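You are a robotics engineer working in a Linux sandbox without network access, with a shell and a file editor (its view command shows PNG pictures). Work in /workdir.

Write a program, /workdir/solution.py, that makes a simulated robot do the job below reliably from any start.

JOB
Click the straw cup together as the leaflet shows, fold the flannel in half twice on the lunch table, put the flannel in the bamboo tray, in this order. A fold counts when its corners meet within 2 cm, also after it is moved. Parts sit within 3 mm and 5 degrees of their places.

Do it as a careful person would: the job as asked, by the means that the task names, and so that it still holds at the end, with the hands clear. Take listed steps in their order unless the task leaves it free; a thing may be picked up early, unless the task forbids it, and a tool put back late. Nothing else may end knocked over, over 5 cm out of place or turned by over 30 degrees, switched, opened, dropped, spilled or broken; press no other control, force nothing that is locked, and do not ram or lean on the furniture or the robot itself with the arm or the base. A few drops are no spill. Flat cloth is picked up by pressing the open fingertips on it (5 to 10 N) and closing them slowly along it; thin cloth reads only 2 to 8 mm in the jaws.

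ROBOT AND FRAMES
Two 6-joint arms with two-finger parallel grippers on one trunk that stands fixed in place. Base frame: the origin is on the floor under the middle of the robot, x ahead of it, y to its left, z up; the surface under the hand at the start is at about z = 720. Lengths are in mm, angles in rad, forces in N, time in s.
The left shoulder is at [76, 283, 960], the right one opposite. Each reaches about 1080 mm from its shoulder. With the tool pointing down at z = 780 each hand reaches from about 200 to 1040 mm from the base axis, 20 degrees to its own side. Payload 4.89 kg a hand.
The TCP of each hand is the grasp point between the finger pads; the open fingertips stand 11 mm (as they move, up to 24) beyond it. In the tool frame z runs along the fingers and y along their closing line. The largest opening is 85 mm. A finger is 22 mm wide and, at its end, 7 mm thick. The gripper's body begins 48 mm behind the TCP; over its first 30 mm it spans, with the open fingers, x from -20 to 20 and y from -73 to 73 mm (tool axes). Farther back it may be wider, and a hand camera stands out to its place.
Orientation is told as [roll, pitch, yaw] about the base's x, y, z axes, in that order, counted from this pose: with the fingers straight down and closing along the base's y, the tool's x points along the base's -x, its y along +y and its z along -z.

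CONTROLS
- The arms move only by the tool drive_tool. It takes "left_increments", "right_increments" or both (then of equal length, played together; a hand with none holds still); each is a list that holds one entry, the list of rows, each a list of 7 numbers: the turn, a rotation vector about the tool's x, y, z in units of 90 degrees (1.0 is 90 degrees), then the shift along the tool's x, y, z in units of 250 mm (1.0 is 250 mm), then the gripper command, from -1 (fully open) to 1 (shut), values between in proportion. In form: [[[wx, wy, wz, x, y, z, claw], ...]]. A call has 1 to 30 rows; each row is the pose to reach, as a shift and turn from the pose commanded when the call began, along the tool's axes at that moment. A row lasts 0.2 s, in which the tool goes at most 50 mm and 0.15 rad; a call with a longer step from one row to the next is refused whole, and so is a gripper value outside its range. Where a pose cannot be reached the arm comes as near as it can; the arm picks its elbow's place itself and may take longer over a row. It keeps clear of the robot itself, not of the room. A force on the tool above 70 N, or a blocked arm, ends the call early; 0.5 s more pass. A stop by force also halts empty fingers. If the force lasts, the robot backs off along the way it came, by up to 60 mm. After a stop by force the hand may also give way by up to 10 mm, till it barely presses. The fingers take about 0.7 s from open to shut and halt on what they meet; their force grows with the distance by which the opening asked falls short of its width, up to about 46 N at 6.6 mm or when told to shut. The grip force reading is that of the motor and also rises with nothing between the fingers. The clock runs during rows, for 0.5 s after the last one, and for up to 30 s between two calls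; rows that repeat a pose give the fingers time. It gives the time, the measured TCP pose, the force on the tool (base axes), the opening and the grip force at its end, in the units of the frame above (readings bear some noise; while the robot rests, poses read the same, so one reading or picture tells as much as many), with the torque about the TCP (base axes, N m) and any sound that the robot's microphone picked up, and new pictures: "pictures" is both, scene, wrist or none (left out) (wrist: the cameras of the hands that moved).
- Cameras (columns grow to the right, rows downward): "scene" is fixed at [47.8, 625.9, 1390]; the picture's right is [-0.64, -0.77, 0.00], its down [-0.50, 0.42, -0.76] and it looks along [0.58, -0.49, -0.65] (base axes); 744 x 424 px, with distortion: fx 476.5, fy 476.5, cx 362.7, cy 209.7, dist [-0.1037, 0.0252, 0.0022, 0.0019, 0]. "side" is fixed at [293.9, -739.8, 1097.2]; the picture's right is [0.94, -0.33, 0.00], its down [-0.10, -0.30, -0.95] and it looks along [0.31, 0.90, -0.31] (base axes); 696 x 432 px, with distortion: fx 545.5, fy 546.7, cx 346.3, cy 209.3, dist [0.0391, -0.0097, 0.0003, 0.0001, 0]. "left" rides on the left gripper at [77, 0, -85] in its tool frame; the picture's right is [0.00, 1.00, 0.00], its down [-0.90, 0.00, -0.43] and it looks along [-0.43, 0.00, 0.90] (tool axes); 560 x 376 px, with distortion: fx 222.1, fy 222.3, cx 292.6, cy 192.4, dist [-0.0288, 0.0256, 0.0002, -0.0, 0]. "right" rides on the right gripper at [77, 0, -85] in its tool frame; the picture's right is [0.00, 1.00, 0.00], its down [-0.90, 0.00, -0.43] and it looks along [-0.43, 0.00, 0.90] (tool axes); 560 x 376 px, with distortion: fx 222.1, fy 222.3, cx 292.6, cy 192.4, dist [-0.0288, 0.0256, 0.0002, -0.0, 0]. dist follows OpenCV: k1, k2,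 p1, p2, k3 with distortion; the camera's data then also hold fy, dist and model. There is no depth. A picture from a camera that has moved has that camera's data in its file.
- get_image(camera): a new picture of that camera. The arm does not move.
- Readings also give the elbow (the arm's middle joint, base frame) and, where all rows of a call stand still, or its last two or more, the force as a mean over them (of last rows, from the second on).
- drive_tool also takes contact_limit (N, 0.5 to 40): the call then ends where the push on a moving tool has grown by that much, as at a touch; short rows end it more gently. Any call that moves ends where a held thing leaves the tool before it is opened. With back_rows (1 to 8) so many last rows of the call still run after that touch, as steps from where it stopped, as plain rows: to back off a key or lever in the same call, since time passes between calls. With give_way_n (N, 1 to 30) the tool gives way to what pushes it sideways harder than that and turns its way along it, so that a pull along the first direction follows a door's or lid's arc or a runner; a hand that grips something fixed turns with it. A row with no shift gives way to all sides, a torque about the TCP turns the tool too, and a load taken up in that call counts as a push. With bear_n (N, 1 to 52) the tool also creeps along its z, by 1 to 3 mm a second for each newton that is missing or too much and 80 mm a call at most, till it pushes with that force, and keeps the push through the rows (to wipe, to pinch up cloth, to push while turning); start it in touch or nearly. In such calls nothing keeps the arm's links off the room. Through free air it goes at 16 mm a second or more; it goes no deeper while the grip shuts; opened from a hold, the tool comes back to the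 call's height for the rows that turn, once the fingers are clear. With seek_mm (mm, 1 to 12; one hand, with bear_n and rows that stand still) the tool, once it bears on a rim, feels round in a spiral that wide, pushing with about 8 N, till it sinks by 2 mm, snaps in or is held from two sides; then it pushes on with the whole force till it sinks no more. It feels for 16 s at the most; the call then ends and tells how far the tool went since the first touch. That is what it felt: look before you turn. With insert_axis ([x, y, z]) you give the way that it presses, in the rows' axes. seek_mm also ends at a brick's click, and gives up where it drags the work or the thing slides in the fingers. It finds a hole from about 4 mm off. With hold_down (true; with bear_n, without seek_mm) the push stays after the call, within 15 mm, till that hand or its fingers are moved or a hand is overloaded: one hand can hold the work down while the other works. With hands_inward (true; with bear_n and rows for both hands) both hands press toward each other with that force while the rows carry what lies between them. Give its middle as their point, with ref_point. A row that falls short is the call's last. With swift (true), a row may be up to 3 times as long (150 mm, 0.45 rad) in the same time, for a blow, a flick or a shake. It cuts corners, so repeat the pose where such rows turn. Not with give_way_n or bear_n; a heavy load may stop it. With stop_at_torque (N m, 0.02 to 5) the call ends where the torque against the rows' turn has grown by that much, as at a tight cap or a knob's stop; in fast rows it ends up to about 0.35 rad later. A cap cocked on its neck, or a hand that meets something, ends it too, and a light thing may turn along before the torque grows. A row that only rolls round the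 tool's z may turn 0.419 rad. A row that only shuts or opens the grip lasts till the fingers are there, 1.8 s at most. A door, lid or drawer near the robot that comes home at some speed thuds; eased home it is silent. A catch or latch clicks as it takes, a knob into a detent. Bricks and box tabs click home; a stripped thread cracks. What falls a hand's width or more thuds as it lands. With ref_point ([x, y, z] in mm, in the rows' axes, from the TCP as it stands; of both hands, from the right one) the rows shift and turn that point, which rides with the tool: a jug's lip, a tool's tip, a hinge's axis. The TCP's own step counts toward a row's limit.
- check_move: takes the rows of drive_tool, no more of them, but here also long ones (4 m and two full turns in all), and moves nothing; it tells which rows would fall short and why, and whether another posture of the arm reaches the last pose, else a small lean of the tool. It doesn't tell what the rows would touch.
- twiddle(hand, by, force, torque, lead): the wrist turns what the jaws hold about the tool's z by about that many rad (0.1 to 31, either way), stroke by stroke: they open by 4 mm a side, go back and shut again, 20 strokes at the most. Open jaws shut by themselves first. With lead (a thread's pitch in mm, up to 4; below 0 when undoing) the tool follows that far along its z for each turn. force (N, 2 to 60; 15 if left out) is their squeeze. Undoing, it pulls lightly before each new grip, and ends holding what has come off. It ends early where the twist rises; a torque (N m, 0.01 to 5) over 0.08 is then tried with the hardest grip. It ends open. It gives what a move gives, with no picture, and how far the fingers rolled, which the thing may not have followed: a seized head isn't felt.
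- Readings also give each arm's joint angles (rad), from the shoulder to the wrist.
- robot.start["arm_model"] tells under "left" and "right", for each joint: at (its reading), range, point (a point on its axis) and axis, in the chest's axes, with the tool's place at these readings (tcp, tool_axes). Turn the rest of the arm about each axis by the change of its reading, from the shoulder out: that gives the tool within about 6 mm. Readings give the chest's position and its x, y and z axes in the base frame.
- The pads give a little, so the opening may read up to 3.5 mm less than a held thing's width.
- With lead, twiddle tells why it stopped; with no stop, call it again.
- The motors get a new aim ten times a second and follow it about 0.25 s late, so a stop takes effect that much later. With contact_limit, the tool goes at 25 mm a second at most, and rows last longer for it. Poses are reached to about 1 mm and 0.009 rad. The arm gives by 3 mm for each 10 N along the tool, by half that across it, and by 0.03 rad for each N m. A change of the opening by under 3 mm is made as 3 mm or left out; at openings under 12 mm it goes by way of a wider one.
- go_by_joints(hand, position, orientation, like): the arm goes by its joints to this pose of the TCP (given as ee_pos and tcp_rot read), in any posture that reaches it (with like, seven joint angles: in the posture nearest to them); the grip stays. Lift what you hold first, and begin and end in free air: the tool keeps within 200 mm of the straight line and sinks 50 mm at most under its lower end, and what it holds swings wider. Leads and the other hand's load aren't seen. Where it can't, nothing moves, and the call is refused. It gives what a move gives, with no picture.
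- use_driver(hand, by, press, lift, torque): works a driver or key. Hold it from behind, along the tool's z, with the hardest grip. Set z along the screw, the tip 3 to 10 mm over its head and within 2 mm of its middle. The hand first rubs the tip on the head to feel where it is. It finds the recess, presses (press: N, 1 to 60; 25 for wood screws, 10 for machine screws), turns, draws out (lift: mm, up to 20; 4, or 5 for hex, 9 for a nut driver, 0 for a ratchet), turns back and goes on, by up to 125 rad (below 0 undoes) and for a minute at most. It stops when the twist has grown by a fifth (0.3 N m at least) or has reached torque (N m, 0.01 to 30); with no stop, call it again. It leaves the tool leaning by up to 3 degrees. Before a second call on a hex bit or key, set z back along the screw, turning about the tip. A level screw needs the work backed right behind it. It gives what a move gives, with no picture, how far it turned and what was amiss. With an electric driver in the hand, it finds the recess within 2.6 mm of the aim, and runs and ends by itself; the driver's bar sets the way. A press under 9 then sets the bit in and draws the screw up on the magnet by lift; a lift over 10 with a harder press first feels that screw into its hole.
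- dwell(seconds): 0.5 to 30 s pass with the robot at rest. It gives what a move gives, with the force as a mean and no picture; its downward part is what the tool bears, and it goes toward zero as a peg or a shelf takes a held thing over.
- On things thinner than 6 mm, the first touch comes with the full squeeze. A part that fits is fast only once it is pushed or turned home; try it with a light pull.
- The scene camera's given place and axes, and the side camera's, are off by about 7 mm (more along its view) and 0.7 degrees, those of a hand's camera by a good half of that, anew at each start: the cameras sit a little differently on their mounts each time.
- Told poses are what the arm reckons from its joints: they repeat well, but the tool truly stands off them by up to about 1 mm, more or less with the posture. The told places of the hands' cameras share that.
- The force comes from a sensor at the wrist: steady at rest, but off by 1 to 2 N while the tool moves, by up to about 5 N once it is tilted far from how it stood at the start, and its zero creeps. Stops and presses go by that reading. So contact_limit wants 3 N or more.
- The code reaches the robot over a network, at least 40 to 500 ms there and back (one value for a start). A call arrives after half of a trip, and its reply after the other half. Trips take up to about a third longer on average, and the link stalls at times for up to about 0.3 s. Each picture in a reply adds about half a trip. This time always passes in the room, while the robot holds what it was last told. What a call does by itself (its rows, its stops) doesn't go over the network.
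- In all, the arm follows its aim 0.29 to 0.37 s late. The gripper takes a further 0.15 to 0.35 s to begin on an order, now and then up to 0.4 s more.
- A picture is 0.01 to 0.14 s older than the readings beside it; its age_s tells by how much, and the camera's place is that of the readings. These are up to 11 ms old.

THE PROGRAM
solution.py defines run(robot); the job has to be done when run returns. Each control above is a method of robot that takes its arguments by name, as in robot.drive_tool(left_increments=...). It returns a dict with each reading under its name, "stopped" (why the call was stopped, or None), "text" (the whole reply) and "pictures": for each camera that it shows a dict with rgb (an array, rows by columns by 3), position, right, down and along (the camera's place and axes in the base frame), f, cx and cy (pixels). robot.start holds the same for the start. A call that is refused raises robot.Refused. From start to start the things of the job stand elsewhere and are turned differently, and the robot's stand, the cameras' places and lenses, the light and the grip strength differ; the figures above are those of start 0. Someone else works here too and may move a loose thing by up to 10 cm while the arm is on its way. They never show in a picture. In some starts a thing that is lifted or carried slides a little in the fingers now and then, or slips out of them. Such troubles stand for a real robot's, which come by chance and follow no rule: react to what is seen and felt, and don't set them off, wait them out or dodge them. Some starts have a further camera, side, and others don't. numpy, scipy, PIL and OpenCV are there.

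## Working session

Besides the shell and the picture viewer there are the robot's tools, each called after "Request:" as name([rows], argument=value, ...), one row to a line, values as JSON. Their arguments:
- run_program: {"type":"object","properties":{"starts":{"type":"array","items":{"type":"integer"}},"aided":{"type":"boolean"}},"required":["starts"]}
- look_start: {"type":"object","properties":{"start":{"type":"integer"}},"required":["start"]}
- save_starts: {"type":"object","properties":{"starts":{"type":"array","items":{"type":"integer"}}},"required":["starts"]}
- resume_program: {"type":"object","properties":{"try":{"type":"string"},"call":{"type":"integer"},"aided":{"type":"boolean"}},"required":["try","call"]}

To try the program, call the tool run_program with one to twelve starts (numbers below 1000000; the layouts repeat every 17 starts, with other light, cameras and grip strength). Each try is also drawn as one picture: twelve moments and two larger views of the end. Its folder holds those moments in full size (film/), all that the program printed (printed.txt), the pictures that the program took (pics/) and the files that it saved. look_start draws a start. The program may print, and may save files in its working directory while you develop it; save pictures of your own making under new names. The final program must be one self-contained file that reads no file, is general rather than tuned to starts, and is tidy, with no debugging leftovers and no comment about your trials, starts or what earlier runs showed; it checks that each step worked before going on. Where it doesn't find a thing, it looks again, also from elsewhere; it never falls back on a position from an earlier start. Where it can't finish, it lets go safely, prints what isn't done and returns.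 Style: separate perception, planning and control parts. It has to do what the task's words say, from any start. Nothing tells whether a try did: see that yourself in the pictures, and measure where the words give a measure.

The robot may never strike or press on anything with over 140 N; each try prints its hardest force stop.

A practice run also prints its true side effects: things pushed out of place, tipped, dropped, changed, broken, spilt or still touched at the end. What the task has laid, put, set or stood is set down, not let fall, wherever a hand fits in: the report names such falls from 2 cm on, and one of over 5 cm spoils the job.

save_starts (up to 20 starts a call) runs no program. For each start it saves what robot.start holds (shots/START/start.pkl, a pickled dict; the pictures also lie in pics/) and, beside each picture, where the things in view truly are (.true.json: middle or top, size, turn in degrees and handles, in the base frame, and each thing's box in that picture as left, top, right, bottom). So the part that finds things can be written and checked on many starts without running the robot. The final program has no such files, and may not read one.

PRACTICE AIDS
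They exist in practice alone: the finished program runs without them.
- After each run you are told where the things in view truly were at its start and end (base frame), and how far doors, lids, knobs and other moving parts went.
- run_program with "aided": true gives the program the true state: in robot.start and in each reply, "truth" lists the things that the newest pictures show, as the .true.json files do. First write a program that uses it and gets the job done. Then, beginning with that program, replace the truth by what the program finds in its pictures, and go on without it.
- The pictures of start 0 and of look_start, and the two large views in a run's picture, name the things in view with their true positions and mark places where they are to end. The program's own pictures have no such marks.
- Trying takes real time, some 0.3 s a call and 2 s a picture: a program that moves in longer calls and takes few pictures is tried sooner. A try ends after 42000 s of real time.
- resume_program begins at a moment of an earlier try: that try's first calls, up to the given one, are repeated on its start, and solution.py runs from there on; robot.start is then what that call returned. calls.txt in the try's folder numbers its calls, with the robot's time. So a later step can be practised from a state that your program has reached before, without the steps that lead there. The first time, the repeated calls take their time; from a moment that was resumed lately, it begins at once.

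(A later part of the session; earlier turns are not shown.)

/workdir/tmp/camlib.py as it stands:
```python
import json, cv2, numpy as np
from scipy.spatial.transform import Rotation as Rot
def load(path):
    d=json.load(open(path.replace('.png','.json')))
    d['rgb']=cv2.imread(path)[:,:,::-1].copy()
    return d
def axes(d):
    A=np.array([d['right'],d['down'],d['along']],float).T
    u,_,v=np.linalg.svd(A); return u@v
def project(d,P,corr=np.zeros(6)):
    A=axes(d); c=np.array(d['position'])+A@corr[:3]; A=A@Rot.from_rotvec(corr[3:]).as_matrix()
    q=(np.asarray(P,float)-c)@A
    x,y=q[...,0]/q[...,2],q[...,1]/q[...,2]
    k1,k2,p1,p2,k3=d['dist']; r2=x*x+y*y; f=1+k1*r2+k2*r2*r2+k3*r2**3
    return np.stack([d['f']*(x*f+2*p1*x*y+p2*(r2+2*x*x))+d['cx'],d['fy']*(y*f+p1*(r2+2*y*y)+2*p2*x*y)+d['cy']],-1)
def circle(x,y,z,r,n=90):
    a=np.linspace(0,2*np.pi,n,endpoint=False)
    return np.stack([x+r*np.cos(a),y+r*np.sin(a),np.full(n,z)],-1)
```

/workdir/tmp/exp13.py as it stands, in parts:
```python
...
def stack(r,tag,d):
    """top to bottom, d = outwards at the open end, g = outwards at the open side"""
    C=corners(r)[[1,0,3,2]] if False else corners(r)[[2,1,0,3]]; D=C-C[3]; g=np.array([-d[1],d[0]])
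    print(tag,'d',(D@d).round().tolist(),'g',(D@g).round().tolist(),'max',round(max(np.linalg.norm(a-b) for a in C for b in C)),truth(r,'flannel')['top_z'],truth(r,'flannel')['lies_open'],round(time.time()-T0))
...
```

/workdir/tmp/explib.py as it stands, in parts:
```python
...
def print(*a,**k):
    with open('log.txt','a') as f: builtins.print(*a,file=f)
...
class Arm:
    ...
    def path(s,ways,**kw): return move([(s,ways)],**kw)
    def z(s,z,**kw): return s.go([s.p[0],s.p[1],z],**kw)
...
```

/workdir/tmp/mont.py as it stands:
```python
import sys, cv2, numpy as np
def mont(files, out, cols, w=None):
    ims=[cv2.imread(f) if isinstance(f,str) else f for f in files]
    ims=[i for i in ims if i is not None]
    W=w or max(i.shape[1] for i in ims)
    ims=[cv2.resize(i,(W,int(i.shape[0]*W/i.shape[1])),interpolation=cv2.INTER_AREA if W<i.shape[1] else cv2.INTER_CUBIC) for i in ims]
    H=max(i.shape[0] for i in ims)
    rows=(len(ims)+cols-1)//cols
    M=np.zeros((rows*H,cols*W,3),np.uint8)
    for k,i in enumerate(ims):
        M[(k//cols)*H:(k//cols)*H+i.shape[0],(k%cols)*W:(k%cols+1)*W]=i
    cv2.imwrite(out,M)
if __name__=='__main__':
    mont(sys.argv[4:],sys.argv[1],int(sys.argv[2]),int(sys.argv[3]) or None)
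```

View /workdir/tmp/a.png

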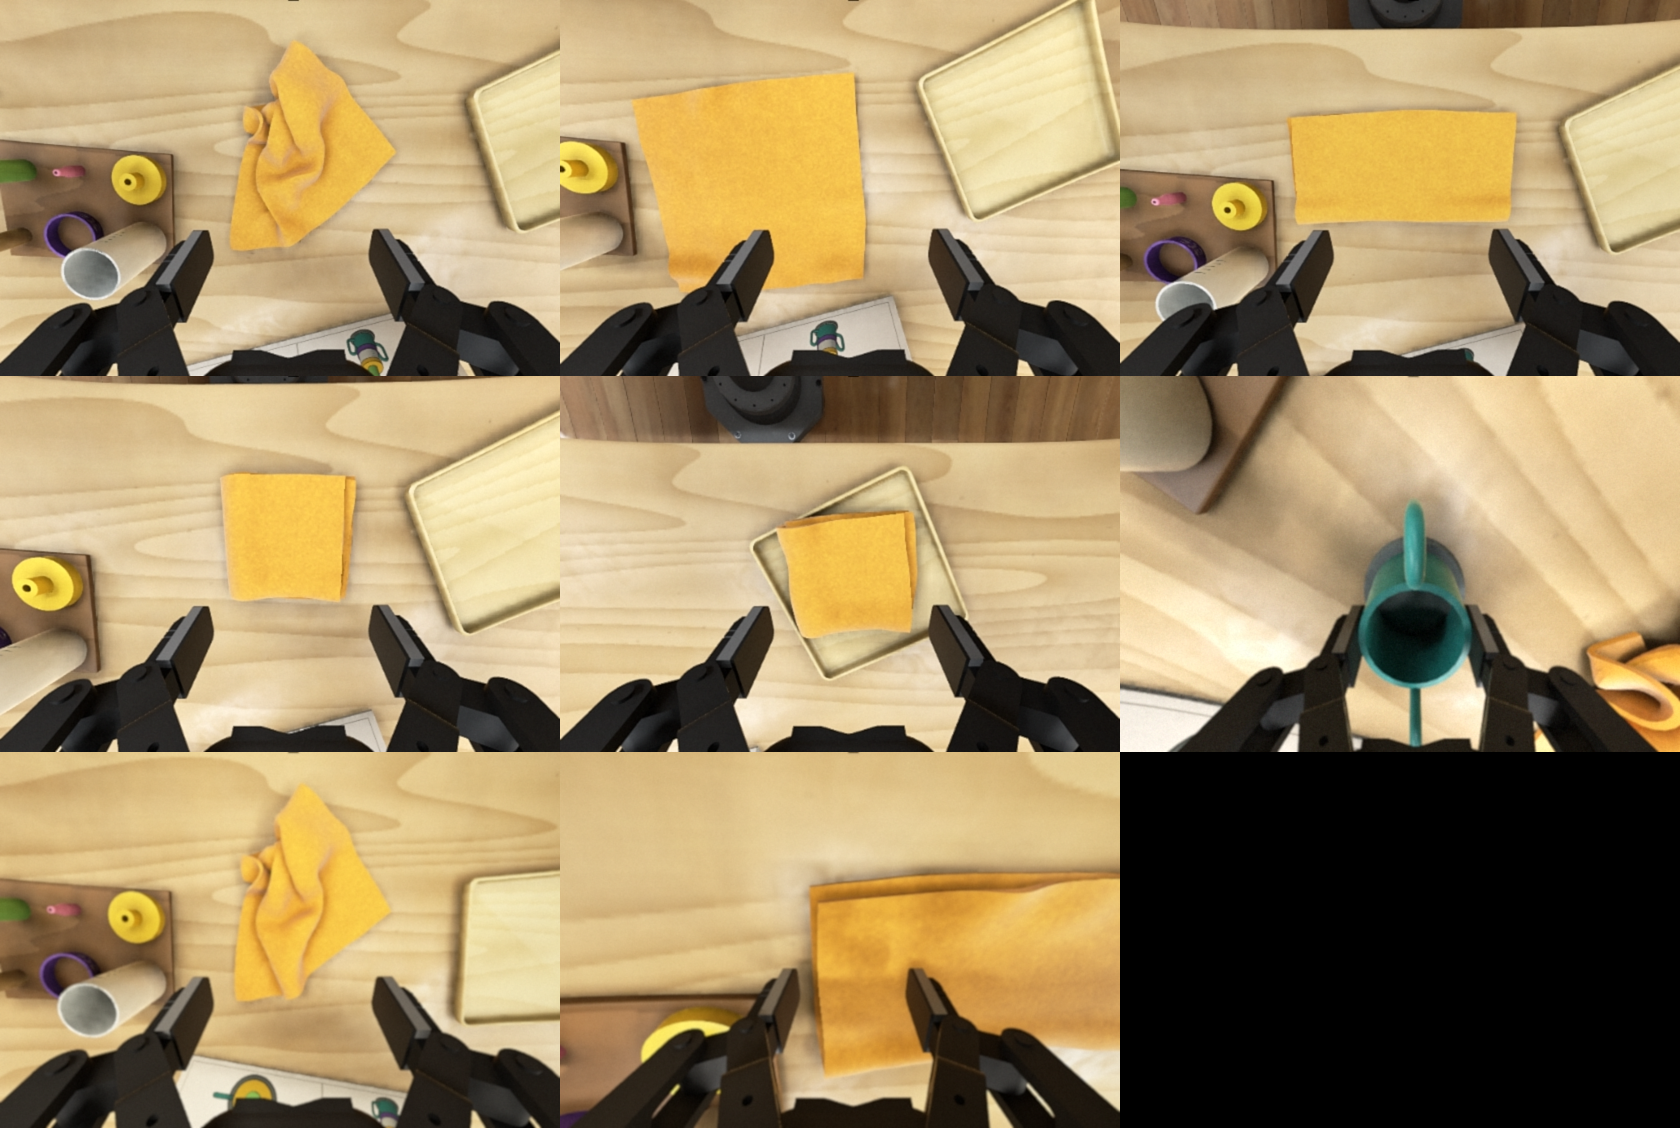

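```bash
cd /workdir; sed -n '/def run/,$p' runs/004_start13/solution.py | cut -c1-200 | head -32; grep -E "^(touch|bear|=====|b[0-9]|press|open)" runs/004_start13/printed.txt | sed -E 's/ r \[[^]]*\] >//; s/\[[-0-9., ]*\] F/F/; s/row [0-9]+ \(right hand\): //' | cut -c1-150
```

```text
def run(robot):
    print('T0',time.time())
    x=round(robot.start['left_ee_pos'][0])
    {648:lambda:cloth1(robot),649:lambda:cloth1(robot),629:lambda:cloth2(robot),690:lambda:cup(robot,np.zeros(2)),700:lambda:cup(robot,np.array([1.2,1.0]))}[x]()
    print('T1',time.time())
===== liner 84.66369709254012
touch [604.3, -71.3, 848.0] F [0.6, -0.1, -0.7] g 60.3 35.3 the force on the tool changed by as muc 13.4 6 
bear [603.4, -70.4, 825.9] F [-0.7, 1.2, 7.9] g 60.0 35.7  15.7 14 
bear45 [604.0, -70.2, 811.6] F [-7.1, -0.5, 31.2] g 60.0 35.8  17.8 11 
open [604.1, -70.0, 818.6] F [0.6, 0.7, -0.1] g 80.4 0.0  21.7 13 
===== band 18.38613050983759
touch [601.2, -69.7, 784.1] F [0.6, 0.0, -0.1] g 66.9 35.8 the force on the tool changed by as mu 42.6 19 
bear [602.1, -68.6, 778.9] F [-5.7, -2.4, 23.9] g 66.9 35.3  44.9 16 
bear45 [602.7, -68.2, 777.9] F [-8.4, -3.6, 46.7] g 66.9 35.4  47.0 14 
open [602.5, -68.8, 780.9] F [0.7, 0.2, -0.5] g 81.9 0.0  50.7 15 
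===== lid 38.223636743200274
touch [602.5, -68.6, 847.8] F [0.3, 0.0, 2.3] g 21.9 35.6 the force on the tool changed by as muc 67.1 8 
bear [603.5, -68.9, 845.7] F [-3.4, 0.1, 24.0] g 21.9 35.7  69.4 15 
bear45 [603.4, -68.4, 844.5] F [-8.1, -2.9, 45.7] g 21.9 35.4  71.5 15 heard: snap
open [602.8, -68.8, 845.1] F [1.0, 0.0, -0.5] g 44.7 0.1  74.4 9 
===== blue 121.96090444387569
touch [603.6, -68.3, 861.3] F [0.4, -0.3, 1.9] g 15.9 36.2 the force on the tool changed by as mu 92.8 26 
bear [603.9, -68.3, 860.9] F [-2.9, -0.7, 24.7] g 15.9 35.9  95.1 18 
bear45 [604.0, -68.2, 860.4] F [-4.4, -2.9, 44.4] g 15.9 35.6  97.3 18 
open [603.8, -68.4, 861.3] F [1.2, 0.0, 0.7] g 35.7 0.1  100.2 11 
===== mouth 25.9772172996156
touch [603.0, -67.9, 883.4] F [0.8, -0.2, -0.7] g 14.7 35.4 the force on the tool changed by as muc 120.4 8 
bear [603.6, -67.9, 876.2] F [-0.5, 0.3, 19.2] g 14.7 36.0  122.7 16 heard: snap
bear45 [604.3, -67.3, 873.8] F [-5.0, -2.5, 44.9] g 14.7 36.1  124.8 16 
open [603.5, -67.8, 874.2] F [0.8, 0.8, 0.7] g 34.8 0.0  127.9 10 
===== cover 63.347161489737694
touch [602.9, -67.8, 885.5] F [1.3, 0.5, 1.3] g 28.8 35.9 the force on the tool changed by as mu 150.3 13 
bear [603.5, -67.5, 883.8] F [-2.0, -0.7, 25.1] g 28.8 35.7  152.6 14 heard: snap
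bear45 [604.1, -66.8, 868.1] F [-1.8, -0.7, 32.7] g 28.8 35.8  154.7 14 
open [603.6, -67.1, 868.4] F [1.4, 0.4, 0.8] g 49.5 0.0  157.7 7 
```

```bash
cd /workdir; cat > tmp/col.py <<'EOF'
import sys; sys.path.insert(0,'tmp')
from camlib import *
np.set_printoptions(precision=2,suppress=True,linewidth=200)
names={'holder':'holder','liner':'liner','band':'band','straw':'blue','lid':'lid','mouth':'mouth','cover':'green','flannel':'flannel','board':'board'}
for s in range(16):
    d=load(f'shots/{s}/pics/000_right.png'); T=json.load(open(f'shots/{s}/pics/000_right.true.json'))
    T=T if isinstance(T,list) else T.get('things',T)
    im=d['rgb'].astype(float); top=im[:230].reshape(-1,3); b=top.sum(1)
    ref=np.median(top[b>np.percentile(b,45)],0)
    out=f'{s} ref {ref.astype(int)} '
    w=im/ref*np.array([1,.87,.64]); 
    hsv=cv2.cvtColor(w.astype(np.float32),cv2.COLOR_RGB2HSV)
    for k,n in names.items():
        t=[t for t in T if n in t['name']]
        if not t: continue
        c=np.array(t[0]['centre'],float)
        off={'holder':circle(c[0],c[1],766,32,20),'liner':circle(c[0],c[1],800,0.1,3),'band':circle(c[0],c[1],740,32,20),'straw':circle(c[0],c[1],835,3,8),'lid':circle(c[0],c[1],742,22,20),'mouth':circle(c[0],c[1],c[2]-3,3,8),'cover':circle(c[0],c[1],770,5,8),'flannel':circle(c[0],c[1],740,25,20),'board':circle(c[0],c[1]-20,728,10,20)}[k]
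        q=project(d,off).round().astype(int); q=q[(q[:,0]>=0)&(q[:,0]<560)&(q[:,1]>=0)&(q[:,1]<376)]
        if len(q)==0: continue
        px=hsv[q[:,1],q[:,0]]; px=px[np.argsort(-px[:,1])[:max(1,len(px)//2)]] if k in('holder','band','straw','mouth') else px
        m=np.median(px,0); out+=f'{k[:4]} {m[0]:.0f} {m[1]*100:.0f} {m[2]*100:.0f} |'
    print(out)
for f in ['001','004','008','018','023','035','048']:
    im=load(f'runs/014_start3/pics/{f}_right.png')['rgb'].astype(float); top=im[:230].reshape(-1,3); b=top.sum(1); print(f,np.median(top[b>np.percentile(b,45)],0),end=' ')
EOF
python3 tmp/col.py
```

```text
0 ref [207 183 140] hold 169 42 75 |line 65 7 45 |band 287 28 77 |stra 203 56 66 |lid 50 64 111 |mout 351 32 104 |cove 86 40 107 |flan 31 70 87 |boar 28 46 60 |
1 ref [224 185 137] hold 168 53 47 |line 49 10 39 |band 295 46 25 |stra 200 42 77 |lid 48 73 105 |mout 184 50 58 |cove 79 59 60 |flan 36 68 104 |boar 28 52 52 |
2 ref [222 209 167] hold 168 42 51 |line 49 10 36 |band 148 39 33 |stra 200 42 70 |lid 49 67 109 |mout 182 44 86 |cove 82 56 69 |flan 36 68 107 |boar 29 47 58 |
3 ref [238 212 165] hold 165 39 66 |line 74 8 39 |band 284 36 39 |stra 200 41 64 |lid 50 69 107 |mout 355 44 77 |cove 86 44 100 |boar 29 53 48 |
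4 ref [191 164 123] hold 35 42 21 |line 66 5 65 |band 296 20 76 |stra 199 40 104 |lid 51 72 114 |mout 347 36 111 |cove 85 55 73 |flan 38 60 110 |boar 29 41 63 |
5 ref [255 238 179] hold 171 60 36 |line 37 11 44 |band 22 44 32 |stra 197 37 57 |lid 49 72 100 |mout 7 51 56 |cove 75 59 61 |flan 43 60 100 |boar 27 51 55 |
6 ref [181 151 103] hold 171 59 51 |line 92 6 51 |band 287 51 29 |stra 202 48 85 |lid 47 73 103 |mout 353 39 90 |cove 82 63 60 |flan 37 68 110 |boar 29 42 65 |
7 ref [202 179 140] hold 165 26 65 |line 56 9 40 |band 280 36 51 |stra 200 47 72 |lid 49 66 110 |mout 351 40 88 |cove 85 41 107 |boar 28 49 69 |
8 ref [216 174 124] hold 175 37 56 |line 76 6 40 |band 286 25 53 |stra 204 49 78 |lid 49 73 110 |mout 349 42 81 |cove 92 46 101 |flan 37 65 110 |boar 28 49 45 |
9 ref [210 190 143] hold 104 38 32 |line 65 6 53 |band 290 23 68 |stra 199 41 86 |lid 48 74 105 |mout 354 47 71 |cove 88 50 83 |flan 38 61 108 |boar 28 45 47 |
10 ref [201 177 135] hold 167 37 86 |line 88 4 61 |band 20 36 45 |stra 199 41 80 |lid 50 72 117 |mout 352 38 87 |cove 88 46 109 |flan 35 66 108 |boar 29 54 55 |
11 ref [216 205 170] hold 168 39 45 |line 75 7 51 |band 26 26 81 |stra 35 30 31 |lid 47 70 106 |mout 180 42 75 |cove 83 40 104 |flan 38 61 108 |boar 28 38 56 |
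12 ref [222 208 182] hold 164 36 40 |line 53 10 48 |band 147 35 36 |stra 195 39 77 |lid 47 72 101 |mout 183 46 66 |cove 83 51 81 |flan 37 65 99 |boar 29 51 46 |
13 ref [191 159 116] hold 168 46 56 |line 69 11 19 |band 278 54 24 |stra 200 45 84 |lid 48 73 112 |mout 356 47 80 |cove 82 58 79 |flan 36 69 110 |boar 29 50 51 |
14 ref [211 178 125] hold 171 69 34 |line 61 8 33 |band 155 41 34 |stra 204 44 87 |lid 50 70 115 |mout 37 14 47 |cove 89 46 107 |flan 36 66 102 |boar 29 54 53 |
15 ref [198 187 146] hold 167 38 52 |line 50 13 24 |band 151 32 47 |stra 200 39 79 |lid 49 72 106 |mout 355 43 90 |cove 78 53 85 |flan 39 62 107 |boar 27 46 47 |
001 [233. 204. 156.] 004 [234. 205. 157.] 008 [230. 203. 158.] 018 [225. 192. 146.] 023 [233. 199. 153.] 035 [255. 236. 177.] 048 [239. 213. 159.] 
```

```bash
mkdir -p /workdir/src; cd /workdir; cat > src/a_head.py <<'EOF'
"""Assemble the straw cup, fold the flannel twice and put it in the bamboo tray.

Lengths are in mm and angles in degrees. x and y are those of the robot's base;
z is the height above the table top.
"""
from collections import namedtuple
from dataclasses import dataclass, replace

import cv2
import numpy as np
from scipy.ndimage import map_coordinates
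from scipy.optimize import least_squares
from scipy.spatial.transform import Rotation

# ---------------------------------------------------------------------------
# What is known of the robot and the things
# ---------------------------------------------------------------------------

TABLE_HEIGHT = 720.0
WIDE_OPEN = 85.0
BOARD_THICKNESS = 8.0
HANDLE_REACH, HANDLE_TOP = 70.0, 72.0
STAND_TOP = 45.0
TRAY_SIDE, TRAY_RIM, TRAY_FLOOR = 210.0, 18.0, 5.0
CLOTH_SIDE = 292.0

X, Y, Z = np.eye(3)


@dataclass(frozen=True)
class Kind:
    """A round part of the cup."""
    name: str
    section: tuple      # closed outline (radius, height), outer wall first
    creases: tuple      # corners of the section that show as edges from above
    hue: tuple
    saturation: tuple
    seat: float         # height of its foot in the finished cup
    entry: float        # height of its foot where it starts to engage
    grip_at: float      # height of the fingertips above its foot
    grip_width: float
    opening: float      # jaws before the grip
    hidden: float = 0   # height below which something else usually covers it
    clicks: bool = False

    @property
    def height(self):
        return max(h for _, h in self.section)

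    @property
    def radius(self):
        return max(r for r, _ in self.section)


HOLDER = Kind('holder', ((0, 0), (34, 0), (34, 46), (30.5, 46), (30.5, 8), (0, 8)), (2, 3),
              (150, 186), (.2, 1), seat=0, entry=0, grip_at=27, grip_width=57, opening=85, hidden=14)
LINER = Kind('liner', ((0, 0), (30, 0), (30, 90), (27.5, 90), (27.5, 3), (0, 3)), (2, 3),
             (0, 360), (0, .2), seat=8, entry=46, grip_at=66, grip_width=60, opening=82, hidden=56)
BAND = Kind('band', ((30.5, 0), (33.5, 0), (33.5, 14), (30.5, 14)), (),
            (250, 320), (.16, 1), seat=46, entry=98, grip_at=3, grip_width=67, opening=85)
LID = Kind('lid', ((4.5, 0), (33, 0), (33, 14), (11, 14), (11, 28), (4.5, 28)), (5,),
           (44, 60), (.56, 1), seat=89, entry=98, grip_at=15.5, grip_width=22, opening=48, clicks=True)
STRAW = Kind('straw', ((0, 0), (4, 0), (4, 100), (8, 100), (8, 114), (4, 114), (4, 124), (0, 124)), (),
             (188, 225), (.2, 1), seat=17, entry=117, grip_at=101, grip_width=16, opening=38, hidden=42)
MOUTHPIECE = Kind('mouthpiece', ((0, 0), (7.4, 0), (7.4, 16), (4.5, 30), (0, 30)), (),
                  (322, 368), (.2, 1), seat=131, entry=141, grip_at=2.5, grip_width=15, opening=38, clicks=True)
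COVER = Kind('cover', ((0, 0), (14.5, 0), (14.5, 65), (12, 68), (0, 68)), (),
             (68, 125), (.25, 1), seat=101, entry=161, grip_at=40, grip_width=29, opening=52, clicks=True)
PARTS = (LINER, BAND, LID, STRAW, MOUTHPIECE, COVER)    # in the leaflet's order


class Trouble(Exception):
    """A step cannot be finished."""


# ---------------------------------------------------------------------------
# Geometry
# ---------------------------------------------------------------------------

def unit(v):
    v = np.asarray(v, float)
    return v / np.maximum(np.linalg.norm(v, axis=-1, keepdims=True), 1e-9)


def distance(a, b):
    """Distance as seen from above."""
    return float(np.hypot(a[0] - b[0], a[1] - b[1]))


def at(point, z):
    return np.array([point[0], point[1], z], float)


def heading(v):
    return float(np.degrees(np.arctan2(v[1], v[0])))


def towards(angle):
    return np.array([np.cos(np.radians(angle)), np.sin(np.radians(angle)), 0.0])


def wrap(angle, period=360):
    return (angle + period / 2) % period - period / 2


def turn(axis, angle):
    return Rotation.from_rotvec(unit(axis) * np.radians(angle)).as_matrix()


def angle_between(a, b):
    return float(np.degrees(np.arccos(np.clip(unit(a) @ unit(b), -1, 1))))


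def frame_on(axis):
    """Axes (as columns) whose third is the given one."""
    first = unit(np.cross(Y if abs(axis[1]) < .9 else X, axis))
    return np.column_stack([first, np.cross(axis, first), axis])


def pointing_down(yaw):
    """Tool axes with the fingers down; the camera is on the side of -towards(yaw)."""
    return turn(Z, yaw) @ np.diag([-1.0, 1.0, -1.0])


def leaned(axes, side, angle):
    """The tool axes with the wrist leaned toward a side."""
    return turn(np.cross(Z, side), angle) @ axes


def finger_reach(gap):
    """How far the fingertips stand beyond the TCP at this opening."""
    return 24 - 57.15 * (1 - np.sqrt(1 - (gap / 114.3 - .103) ** 2))


def hand_boxes(gap):
    """Boxes (low corner, high corner) in the tool frame that cover the hand."""
    half, tip = gap / 2, finger_reach(gap)
    boxes = [((-20, -half - 31, -78), (20, half + 31, -48)),
             ((-40, -64, -170), (40, 64, -78)),
             ((35, -28, -125), (105, 28, -72))]
    for low, high, width, start, end in ((0, 9, 11, tip - 22, tip), (0, 15, 12, tip - 40, tip - 22),
                                         (0, 31, 20, -48, tip - 40)):
        boxes += [((-width, half + low, start), (width, half + high, end)),
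                  ((-width, -half - high, start), (width, -half - low, end))]
    return np.array(boxes, float)


@dataclass(frozen=True)
class Body:
    """A part at a place: the middle of its foot and the direction of its axis."""
    kind: Kind
    foot: np.ndarray
    axis: np.ndarray

    def point(self, height):
        return self.foot + self.axis * height

    @property
    def middle(self):
        return self.point(self.kind.height / 2)

    @property
    def tilt(self):
        return angle_between(self.axis, Z)

    def surface(self, spacing=5.0, lowest=0.0):
        """Points spread over its walls."""
        rings, section = [], np.array(self.kind.section, float)
        for a, b in zip(section, np.roll(section, -1, 0)):
            count = int(np.ceil(np.linalg.norm(b - a) / spacing))
            for r, h in a + np.outer((np.arange(count) + .5) / count, b - a):
                if h >= lowest:
                    t = np.linspace(0, 2 * np.pi, max(6, int(2 * np.pi * r / spacing)), endpoint=False)
                    rings.append(np.column_stack([r * np.cos(t), r * np.sin(t), np.full(len(t), h)]))
        return self.foot + np.vstack(rings) @ frame_on(self.axis).T

    def carried(self, origin, axes):
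        """The body, given in a frame, in the coordinates that the frame is given in."""
        return Body(self.kind, origin + axes @ self.foot, axes @ self.axis)

    def seen_from(self, origin, axes):
        return Body(self.kind, (self.foot - origin) @ axes, self.axis @ axes)


EOF
cat > src/b_view.py <<'EOF'
# ---------------------------------------------------------------------------
# Perception: pictures
# ---------------------------------------------------------------------------

class Camera:
    """What has been learnt about a hand camera."""

    def __init__(self):
        self.mount = np.zeros(6)    # shift (mm) and turn (rad) from the told place, in its own axes
        self.gains = None           # colour balance that gives the table a set tone


class View:
    """A hand camera's picture without lens distortion, with the hand's pose at that time."""

    def __init__(self, shot, camera, table_height, tcp, tool_axes, gap):
        self.camera, self.tcp, self.tool_axes, self.gap = camera, tcp, tool_axes, gap
        self.told_eye = np.array(shot['position'], float) - table_height * Z
        u, _, vt = np.linalg.svd(np.column_stack([shot['right'], shot['down'], shot['along']]))
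        self.told_axes = u @ vt
        self.focal = np.array([shot['f'], shot.get('fy', shot['f'])], float)
        self.centre = np.array([shot['cx'], shot['cy']], float)
        raw = np.asarray(shot['rgb'])[..., :3].astype(np.float32)
        self.size = np.array(raw.shape[1::-1])
        matrix = np.array([[self.focal[0], 0, self.centre[0]], [0, self.focal[1], self.centre[1]], [0, 0, 1]])
        maps = cv2.initUndistortRectifyMap(matrix, np.array(shot.get('dist', np.zeros(5)), float), None,
                                           matrix, tuple(int(n) for n in self.size), cv2.CV_32FC1)
        raw = cv2.remap(raw, *maps, cv2.INTER_CUBIC, borderMode=cv2.BORDER_REPLICATE).clip(0, 255)
        inside = np.all([(m >= 1) & (m <= n - 2) for m, n in zip(maps, self.size)], 0)
        self.clear = inside & ~self._hand_mask()
        if camera.gains is None:
            camera.gains = table_balance(raw[self.clear])
        self.burnt = raw.max(2) > 250
        self.rgb = raw * camera.gains
        self.rgb /= np.percentile(self.rgb[self.clear].max(1), 75)
        hsv = cv2.cvtColor(cv2.GaussianBlur(self.rgb, (0, 0), .6), cv2.COLOR_RGB2HSV)
        self.hue, self.saturation, self.value = cv2.split(hsv)
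        self._masks = {}

    def pose(self, mount=None):
        mount = self.camera.mount if mount is None else mount
        return (self.told_eye + self.told_axes @ mount[:3],
                self.told_axes @ Rotation.from_rotvec(mount[3:]).as_matrix())

    @property
    def eye(self):
        return self.pose()[0]

    def project(self, points, mount=None):
        eye, axes = self.pose(mount)
        local = (np.asarray(points, float) - eye) @ axes
        return local[..., :2] / np.maximum(local[..., 2:], 1) * self.focal + self.centre

    def on_level(self, pixels, z):
        """Where the rays of these pixels meet the level z."""
        eye, axes = self.pose()
        flat = (np.asarray(pixels, float) - self.centre) / self.focal
        rays = np.concatenate([flat, np.ones_like(flat[..., :1])], -1) @ axes.T
        return eye + rays * (z - eye[2]) / np.minimum(rays[..., 2:], -1e-3)

    def sample(self, image, pixels):
        return map_coordinates(image.astype(np.float32, copy=False), [pixels[..., 1], pixels[..., 0]], order=1)

    def _hand_mask(self):
        mask = np.zeros(self.size[::-1], np.uint8)
        corners = np.array(np.meshgrid([0, 1], [0, 1], [0, 1])).reshape(3, -1).T
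        for low, high in hand_boxes(self.gap)[[0, 3, 4, 5, 6, 7, 8]]:
            pixels = self.project(self.tcp + (low + corners * (high - low)) @ self.tool_axes.T)
            cv2.fillConvexPoly(mask, cv2.convexHull(pixels.clip(-3000, 3000).astype(np.int32)), 1)
        return cv2.dilate(mask, np.ones((9, 9), np.uint8)) > 0

    def behind_hand(self, points, margin=1.5):
        """Which points the fingers hide."""
        start = (points - self.tcp) @ self.tool_axes
        way = (self.eye - self.tcp) @ self.tool_axes - start
        way = np.where(np.abs(way) < 1e-6, 1e-6, way)
        boxes = hand_boxes(self.gap)[[0, 3, 4, 5, 6, 7, 8], :, None]
        a, b = (boxes[:, 0] - margin - start) / way, (boxes[:, 1] + margin - start) / way
        enter, leave = np.minimum(a, b).max(2), np.maximum(a, b).min(2)
        return ((enter < leave) & (leave > 0) & (enter < 1)).any(0)

    def mask(self, kind):
        """The pixels in a part's colour."""
        if kind.name not in self._masks:
            found = (((self.hue - kind.hue[0]) % 360 <= kind.hue[1] - kind.hue[0])
                     & (self.saturation >= kind.saturation[0]) & (self.saturation <= kind.saturation[1])
                     & (self.value > .1))
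            self._masks[kind.name] = found.astype(np.float32)
        return self._masks[kind.name]


def table_balance(pixels):
    """Channel gains from a picture that mostly shows the light wooden table."""
    brightness = pixels.sum(1)
    light = pixels[brightness > np.percentile(brightness, 45)]
    unburnt = light[light.max(1) < 250]
    tone = np.median(unburnt if len(unburnt) > 2000 else light, 0)
    return (np.array([1, .87, .64]) / tone).astype(np.float32)


EOF
cat > src/c_parts.py <<'EOF'
# ---------------------------------------------------------------------------
# Perception: the round parts
# ---------------------------------------------------------------------------

Outline = namedtuple('Outline', 'points pixels normals outer')


def meets_solid(kind, points, ways):
    """Which rays, given in the part's own frame, pass through its walls."""
    scale = 5
    solid = np.zeros((int(kind.height * scale) + 8, int(kind.radius * scale) + 8), np.uint8)
    cv2.fillPoly(solid, [np.round(np.array(kind.section) * scale + [0, 3]).astype(np.int32)], 1)
    solid = cv2.erode(solid, np.ones((5, 5), np.uint8))
    steps = np.arange(1, np.hypot(kind.height, 2 * kind.radius), 1.2)
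    along = points[:, None] + ways[:, None] * steps[:, None]
    row = np.clip(along[..., 2] * scale + 3.5, 0, solid.shape[0] - 1).astype(int)
    column = np.clip(np.hypot(along[..., 0], along[..., 1]) * scale + .5, 0, solid.shape[1] - 1).astype(int)
    return solid[row, column].any(1)


def outline(body, view, lowest=0.0):
    """The edges that a body shows in a view; outer marks those against the background."""
    axes = frame_on(body.axis)
    eye = (view.eye - body.foot) @ axes
    section = np.array(body.kind.section, float)
    sides = np.roll(section, -1, 0) - section
    faces = unit(sides[:, ::-1] * [1, -1])
    pieces = []
    for i, (r, h) in enumerate(section):
        if r > 0:
            t = np.linspace(0, 2 * np.pi, max(20, int(2.5 * r)), endpoint=False)
            out = np.column_stack([np.cos(t), np.sin(t), 0 * t])
            points = r * out + h * Z
            before, after = (f[0] * out + f[1] * Z for f in (faces[i - 1], faces[i]))
            a, b = (((eye - points) * n).sum(1) > 0 for n in (before, after))
            keep = (a != b) | (a & b & (i in body.kind.creases))
            pieces.append((points[keep], np.cross(Z, out)[keep], (before + after)[keep]))
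        if abs(faces[i, 0]) > .1 and r > 0:
            grazing = (r - faces[i, 1] * (eye[2] - h) / faces[i, 0]) / max(np.hypot(*eye[:2]), 1e-6)
            for sign in (1, -1) if abs(grazing) < 1 else ():
                out = towards(heading(eye) + sign * np.degrees(np.arccos(grazing)))
                count = int(np.ceil(np.linalg.norm(sides[i]) / 2.5))
                way = sides[i, 0] * out + sides[i, 1] * Z
                points = r * out + h * Z + np.outer((np.arange(count) + .5) / count, way)
                normal = faces[i, 0] * out + faces[i, 1] * Z
                pieces.append((points, np.tile(unit(way), (count, 1)), np.tile(normal, (count, 1))))
    points, tangents, normals = (np.vstack(p) for p in zip(*pieces))
    rays = unit(eye - points)
    keep = (points[:, 2] >= lowest) & ~meets_solid(body.kind, points, rays)
    outer = ~meets_solid(body.kind, points, -rays)
    points, tangents, normals = body.foot + points @ axes.T, tangents @ axes.T, normals @ axes.T
    pixels = view.project(points)
    across = unit(view.project(points + .1 * tangents) - pixels)[:, ::-1] * [1, -1]
    across *= np.sign((across * (view.project(points + .1 * normals) - pixels)).sum(1) + 1e-12)[:, None]
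    keep &= (pixels > 12).all(1) & (pixels < view.size - 12).all(1) & ~view.behind_hand(points)
    return Outline(points[keep], pixels[keep], across[keep], outer[keep])


def find_edges(body, view, reach, lowest):
    """For the body's outline: the model points, the edges found near them, their normals, weights.

    A wide reach looks for the border of the part's colour, a narrow one for the sharpest step.
    """
    line = outline(body, view, lowest)
    mask = view.mask(body.kind)
    offsets = np.arange(-reach - 1, reach + 1.01, .25 if reach < 3 else .5)
    across = line.pixels[:, None] + line.normals[:, None] * offsets[:, None]
    if reach >= 3:
        profile = view.sample(cv2.GaussianBlur(mask, (0, 0), 1), across)
        step = (profile[:, :-4] - profile[:, 4:]) * (line.outer | (body.kind is LINER))[:, None]
        enough = .25
    else:
        along = line.normals[:, None, ::-1] * [.8, -.8]
        profile = np.stack([sum(view.sample(view.rgb[..., c], across + k * along) for k in (-1, 0, 1)) / 3
                            for c in range(3)], -1)
        step = np.linalg.norm(profile[:, 6:] - profile[:, :-6], axis=-1)
        offsets = offsets[1:-1]
        if body.kind is not LINER:
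            inside = np.maximum(*(view.sample(mask, line.pixels - k * line.normals) for k in (1.5, 3)))
            outside = view.sample(mask, line.pixels + 3.5 * line.normals)
            step *= (~line.outer | (inside > .3) & (outside < .7))[:, None]
        enough = .07
    offsets = offsets[2:-2]
    best = np.argmax(step * np.exp(-.5 * (offsets / reach) ** 2), 1).clip(1, len(offsets) - 2)
    rows = np.arange(len(best))
    for _ in range(4):      # climb to the top of that peak
        best = (best + np.argmax([step[rows, best + k] for k in (-1, 0, 1)], 0) - 1).clip(1, len(offsets) - 2)
    left, top, right = (step[rows, best + k] for k in (-1, 0, 1))
    good = (top > enough) & (top >= left) & (top >= right)
    shift = offsets[best] + (offsets[1] - offsets[0]) * (left - right) / (2 * (left - 2 * top + right) - 1e-9)
    found = line.pixels + line.normals * shift[:, None]
    return line.points[good], found[good], line.normals[good], np.minimum(top[good] / (4 * enough), 1)


@dataclass
class Guess:
    """A body with the doubt about it: shifts (mm) and turns (degrees) about a pivot, along given axes."""
    body: Body
    shift: tuple
    turn: tuple = (0, 0, 0)
    axes: np.ndarray = None
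    pivot: float = None
    lowest: float = None

    def __post_init__(self):
        kind = self.body.kind
        self.axes = np.eye(3) if self.axes is None else self.axes
        self.pivot = kind.height / 2 if self.pivot is None else self.pivot
        self.lowest = kind.hidden if self.lowest is None else self.lowest
        self.doubt = np.r_[self.shift, np.radians(self.turn)]
        self.free = self.doubt > 0

    def varied(self, values):
        change = np.zeros(6)
        change[self.free] = values * self.doubt[self.free]
        axis = Rotation.from_rotvec(self.axes @ change[3:]).apply(self.body.axis)
        pivot = self.body.point(self.pivot) + self.axes @ change[:3]
        return Body(self.body.kind, pivot - axis * self.pivot, axis)


def moved_along(points, old, new):
    """Points on a body after it has moved from one place to another."""
    swing = Rotation.from_rotvec(np.cross(old.axis, new.axis)).as_matrix()
    return new.foot + (points - old.foot) @ swing.T


def fit(guesses, views, reaches=(8, 4, 2, 1.2), calibrate=False):
    """Move the guessed bodies onto their edges; with calibrate, the camera's mount is found too."""
    camera = views[0].camera
    mount_doubt = np.r_[[2.5] * 3, [.005] * 3]
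    ends = np.cumsum([0] + [g.free.sum() for g in guesses])
    values = np.r_[np.zeros(ends[-1]), camera.mount / mount_doubt if calibrate else []]

    def bodies(v):
        return [g.varied(v[a:b]) for g, a, b in zip(guesses, ends, ends[1:])]

    for reach in reaches:
        before = bodies(values)
        edges = [[find_edges(b, view, reach, g.lowest) for view in views] for b, g in zip(before, guesses)]
        spread = max(.35, reach / 4)

        def errors(v):
            mount = v[ends[-1]:] * mount_doubt if calibrate else None
            out = [v]
            for old, new, found in zip(before, bodies(v), edges):
                for view, (points, pixels, normals, weights) in zip(views, found):
                    off = ((view.project(moved_along(points, old, new), mount) - pixels) * normals).sum(1) / spread
                    out.append(.5 * weights * np.sign(off) * np.sqrt(np.log1p(off ** 2)))
            return np.concatenate(out)

        values = least_squares(errors, values, method='lm', diff_step=None, max_nfev=12 * (len(values) + 1),
                               xtol=1e-3, ftol=1e-3).x
        if calibrate:
            camera.mount = values[ends[-1]:] * mount_doubt
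    return bodies(values)


def agreement(body, views, lowest=None):
    """Near 1 where the part's colour fills the body's outline and stops there."""
    kind = body.kind
    lowest = kind.hidden if lowest is None else lowest
    points = body.surface(max(2.5, kind.radius / 6), lowest)
    filled = spilt = weight = 0.0
    for view in views:
        pixels = view.project(points)
        others = np.max([view.mask(k) for k in (HOLDER,) + PARTS if k is not kind and k is not LINER], 0)
        seen = ((pixels > 3).all(1) & (pixels < view.size - 3).all(1) & ~view.behind_hand(points)
                & (view.sample(others, pixels) < .5))
        line = outline(body, view, lowest)
        if seen.mean() > .2 and line.outer.sum() > 5:
            around = line.pixels[line.outer] + 3.5 * line.normals[line.outer]
            filled += seen.mean() * view.sample(view.mask(kind), pixels[seen]).mean()
            spilt += seen.mean() * view.sample(view.mask(kind), around).mean()
            weight += seen.mean()
    return (filled - spilt) / max(weight, .4)


def resting_places(kind, view):
    """Guesses for the part, standing or lying, from the patches of its colour."""
    mask = cv2.morphologyEx((view.mask(kind) * view.clear).astype(np.uint8), cv2.MORPH_CLOSE, np.ones((3, 3)))
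    _, _, stats, centres = cv2.connectedComponentsWithStats(mask)
    for i in 1 + np.argsort(-stats[1:, cv2.CC_STAT_AREA])[:6]:
        if stats[i, cv2.CC_STAT_AREA] < 12:
            break
        level = BOARD_THICKNESS / 2
        for height in {(kind.hidden + kind.height) / 2, kind.height if kind is LINER else kind.height / 2}:
            body = Body(kind, view.on_level(centres[i], level + height) - height * Z, Z)
            yield Guess(body, (15, 15, 4), (6, 6, 0))
        if kind.height > 2 * kind.radius or kind is LINER:
            for axis in map(towards, range(0, 360, 30)):
                body = Body(kind, view.on_level(centres[i], level + kind.radius) - axis * kind.height / 2, axis)
                yield Guess(body, (15, 15, 4), (15, 15, 20), lowest=0)


def search(kind, views, allowed):
    """The place, among those allowed, at which the part best explains all views; or None."""
    guesses = [g for view in views for g in resting_places(kind, view) if allowed(g.body.middle)]
    ranked = sorted(guesses, key=lambda g: -agreement(g.body, views, g.lowest))
    best, best_score = None, .4
    for standing in (True, False):
        for guess in [g for g in ranked if (g.body.tilt < 45) == standing][:3 if standing else 4]:
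            body, = fit([guess], views)
            score = agreement(body, views, guess.lowest) - (0 if standing else .03)
            if score > best_score:
                best, best_score = body, score
    return best


def settled(body):
    """A guess that takes a nearly upright part to stand flat on the table or the board."""
    level = min((0.0, BOARD_THICKNESS), key=lambda z: abs(z - body.foot[2]))
    if body.tilt < 5:
        top = body.point(body.kind.height * .7)
        return Guess(Body(body.kind, at(top, level), Z), (10, 10, 0))
    return Guess(body, (10, 10, 3), (8, 8, 8), lowest=0 if body.tilt > 45 else None)


def handle_points(holder, angle):
    """Points along both handles, for handles that point at this angle."""
    loop = np.array([(38, 20), (48, 22), (58, 28), (65, 38), (66, 50), (63, 62), (56, 68), (48, 64), (42, 54), (38, 44)])
    return np.vstack([holder.foot + np.outer(loop[:, 0], sign * towards(angle)) + np.outer(loop[:, 1], Z)
                      for sign in (1, -1)])


def handle_heading(holder, views):
    angles = np.arange(-90, 90, 1.5)
    points = np.array([handle_points(holder, a) for a in angles])
    scores = sum(view.sample(cv2.GaussianBlur(view.mask(HOLDER), (0, 0), 2), view.project(points)).sum(1)
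                 for view in views)
    return float(angles[np.argmax(scores)])


EOF
cat > tmp/plib.py <<'EOF'
import sys,json,time,glob,os,re
sys.path.insert(0,'/workdir/tmp'); sys.path.insert(0,'/workdir')
src=''.join(open(f).read() for f in sorted(glob.glob('/workdir/src/[a-y]_*.py')))
open('/workdir/tmp/lib.py','w').write(src)
from lib import *
from mont import mont
np.set_printoptions(precision=2,suppress=True,linewidth=200)
CAM_AT=np.array([77,0,-85.]); CAM_AX=np.array([[0,1,0],[-.9034,0,-.4288],[-.4288,0,.9034]]).T
def loadview(path,cam,gap=85,table=720):
    d=json.load(open(path.replace('.png','.json'))); d['rgb']=cv2.imread(path)[:,:,::-1]
    A=np.array([d['right'],d['down'],d['along']]).T; u,_,v=np.linalg.svd(A@CAM_AX.T); R=u@v
    return View(d,cam,table,np.array(d['position'])-table*Z-R@CAM_AT,R,gap)
def bgr(view): return np.ascontiguousarray((view.rgb[...,::-1]*200).clip(0,255).astype(np.uint8))
def crop(view,body,size=300,edges=True,lowest=0):
    q=view.project(body.surface()); m=(q.min(0)+q.max(0))/2; h=(q.max(0)-q.min(0)).max()/2+10; S=size/2/h
    M=np.array([[S,0,size/2-S*m[0]],[0,S,size/2-S*m[1]]]); im=cv2.warpAffine(bgr(view),M,(size,size),flags=cv2.INTER_CUBIC)
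    L=outline(body,view,lowest)
    for u,o in zip(L.pixels@M[:,:2].T+M[:,2],L.outer): cv2.circle(im,tuple(int(v*16) for v in u),14,(0,0,255) if o else (255,0,255),-1,cv2.LINE_AA,4)
    if edges:
        for u in find_edges(body,view,1.2,lowest)[1]@M[:,:2].T+M[:,2]: cv2.circle(im,tuple(int(v*16) for v in u),10,(0,255,0),-1,cv2.LINE_AA,4)
    return im
ALL=(HOLDER,)+PARTS
TN=dict(holder='holder',liner='liner',band='band',lid='lid',straw='blue',mouthpiece='mouth',cover='green')
EOF
cat > tmp/t1.py <<'EOF'
from plib import *
P='runs/002_start0/pics/'; cam=Camera()
V=[loadview(P+f'{k:03d}_right.png',cam) for k in (0,10,12,13,15,16,19)]
for v in V: print(v.tcp,v.tool_axes[:,2],heading(-v.tool_axes[:,0]))
t=time.time(); B=[search(k,V[:3],lambda p:p[0]<780) for k in ALL]; print(time.time()-t)
for b in B: print(b.kind.name,b.foot,b.axis,agreement(b,V[:3]))
t=time.time(); B=fit([settled(b) for b in B],V,calibrate=True); print(time.time()-t,cam.mount[:3],np.degrees(cam.mount[3:]))
for b in B: print(b.kind.name,b.foot,b.axis,round(agreement(b,V),2))
print(handle_heading(B[0],V))
mont([crop(v,b,230) for v in V[1:6] for b in B],'tmp/a.png',7)
EOF
PYTHONPATH=tmp python3 tmp/t1.py
```

```text
Traceback (most recent call last):
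  File "/workdir/tmp/t1.py", line 1, in <module>
    from plib import *
  File "/workdir/tmp/plib.py", line 5, in <module>
    from lib import *
  File "/workdir/tmp/lib.py", line 9, in <module>
    import cv2
ModuleNotFoundError: No module named 'cv2'
```

View /workdir/tmp/a.png

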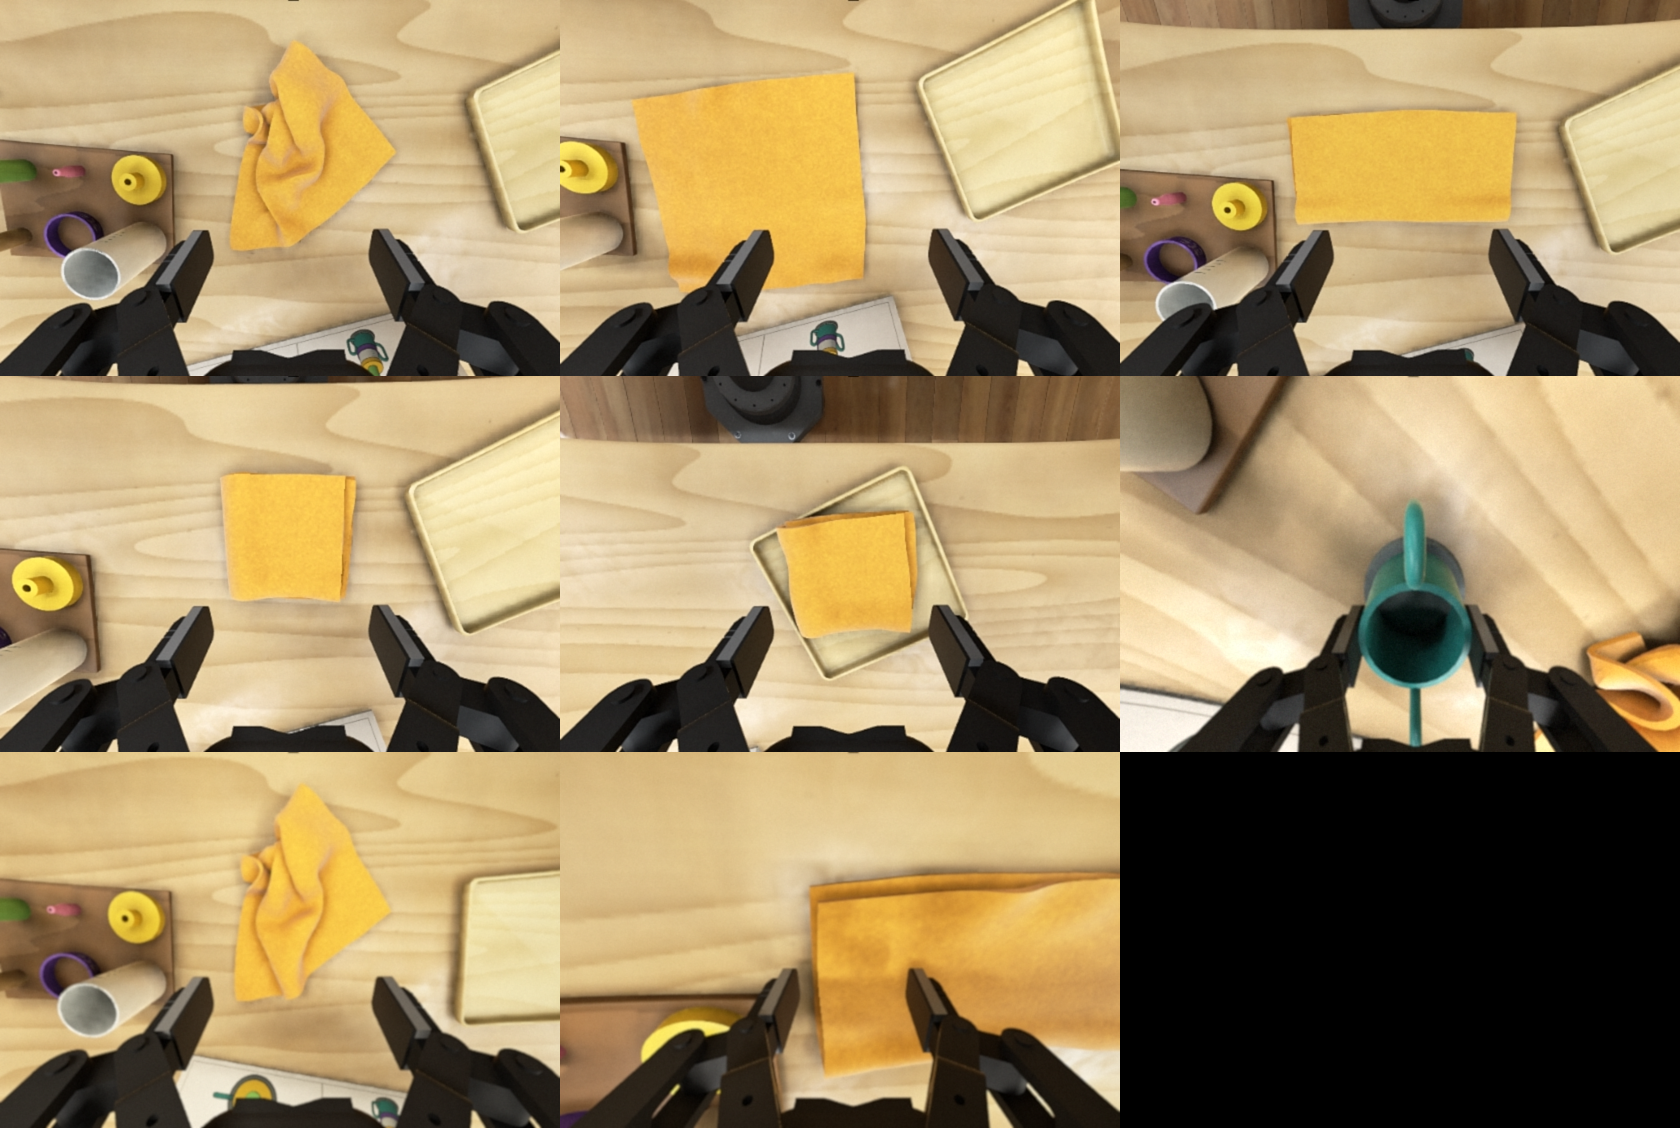

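```bash
cd /workdir; python3 tmp/t1.py
```

```text
[ 608.03 -242.1   309.33] [ 0. -0. -1.] 0.005454000638109544
[ 597.95 -244.52  179.74] [ 0. -0. -1.] 0.012403509170202668
[ 507.84 -323.85  109.57] [ 0.57  0.   -0.82] 0.17154471669245472
[ 507.72 -243.86  109.82] [ 0.57  0.   -0.82] 0.19921081500281326
[ 508.03 -163.88  110.14] [ 0.57  0.   -0.82] 0.17880617799658782
[507.83 -53.49 109.43] [ 0.57  0.   -0.82] 0.19129138208122914
[649.3  -43.7  129.11] [-0.  0. -1.] 0.18811072770908666
9.478116512298584
holder [648.64 -45.78   0.87] [0.02 0.   1.  ] 0.7432725622406545
liner [ 646.14 -168.06    5.93] [0.01 0.   1.  ] 0.5648323670422466
band [ 638.99 -264.12    6.41] [-0.01  0.01  1.  ] 0.8728251164547758
lid [ 556.66 -166.21    5.09] [-0.  0.  1.] 0.7361389776536574
straw [ 644.31 -341.89    6.68] [-0.01  0.    1.  ] 0.6661742020743832
mouthpiece [ 548.52 -251.29    7.25] [-0.05 -0.04  1.  ] 0.8105065623919169
cover [ 548.83 -322.21    5.66] [-0.    0.01  1.  ] 0.8128604573172492
1.5181574821472168 [-0.11  0.26 -1.2 ] [-0.15 -0.05 -0.39]
holder [649.38 -44.51   0.  ] [0. 0. 1.] 0.75
liner [ 646.76 -168.56    8.  ] [0. 0. 1.] 0.68
band [ 639.29 -264.41    8.  ] [0. 0. 1.] 0.83
lid [ 556.53 -167.27    8.  ] [0. 0. 1.] 0.66
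straw [ 643.85 -341.72    8.  ] [0. 0. 1.] 0.69
mouthpiece [ 547.6  -252.08    8.  ] [0. 0. 1.] 0.85
cover [ 549.34 -322.1     8.  ] [0. 0. 1.] 0.81
-10.5
```

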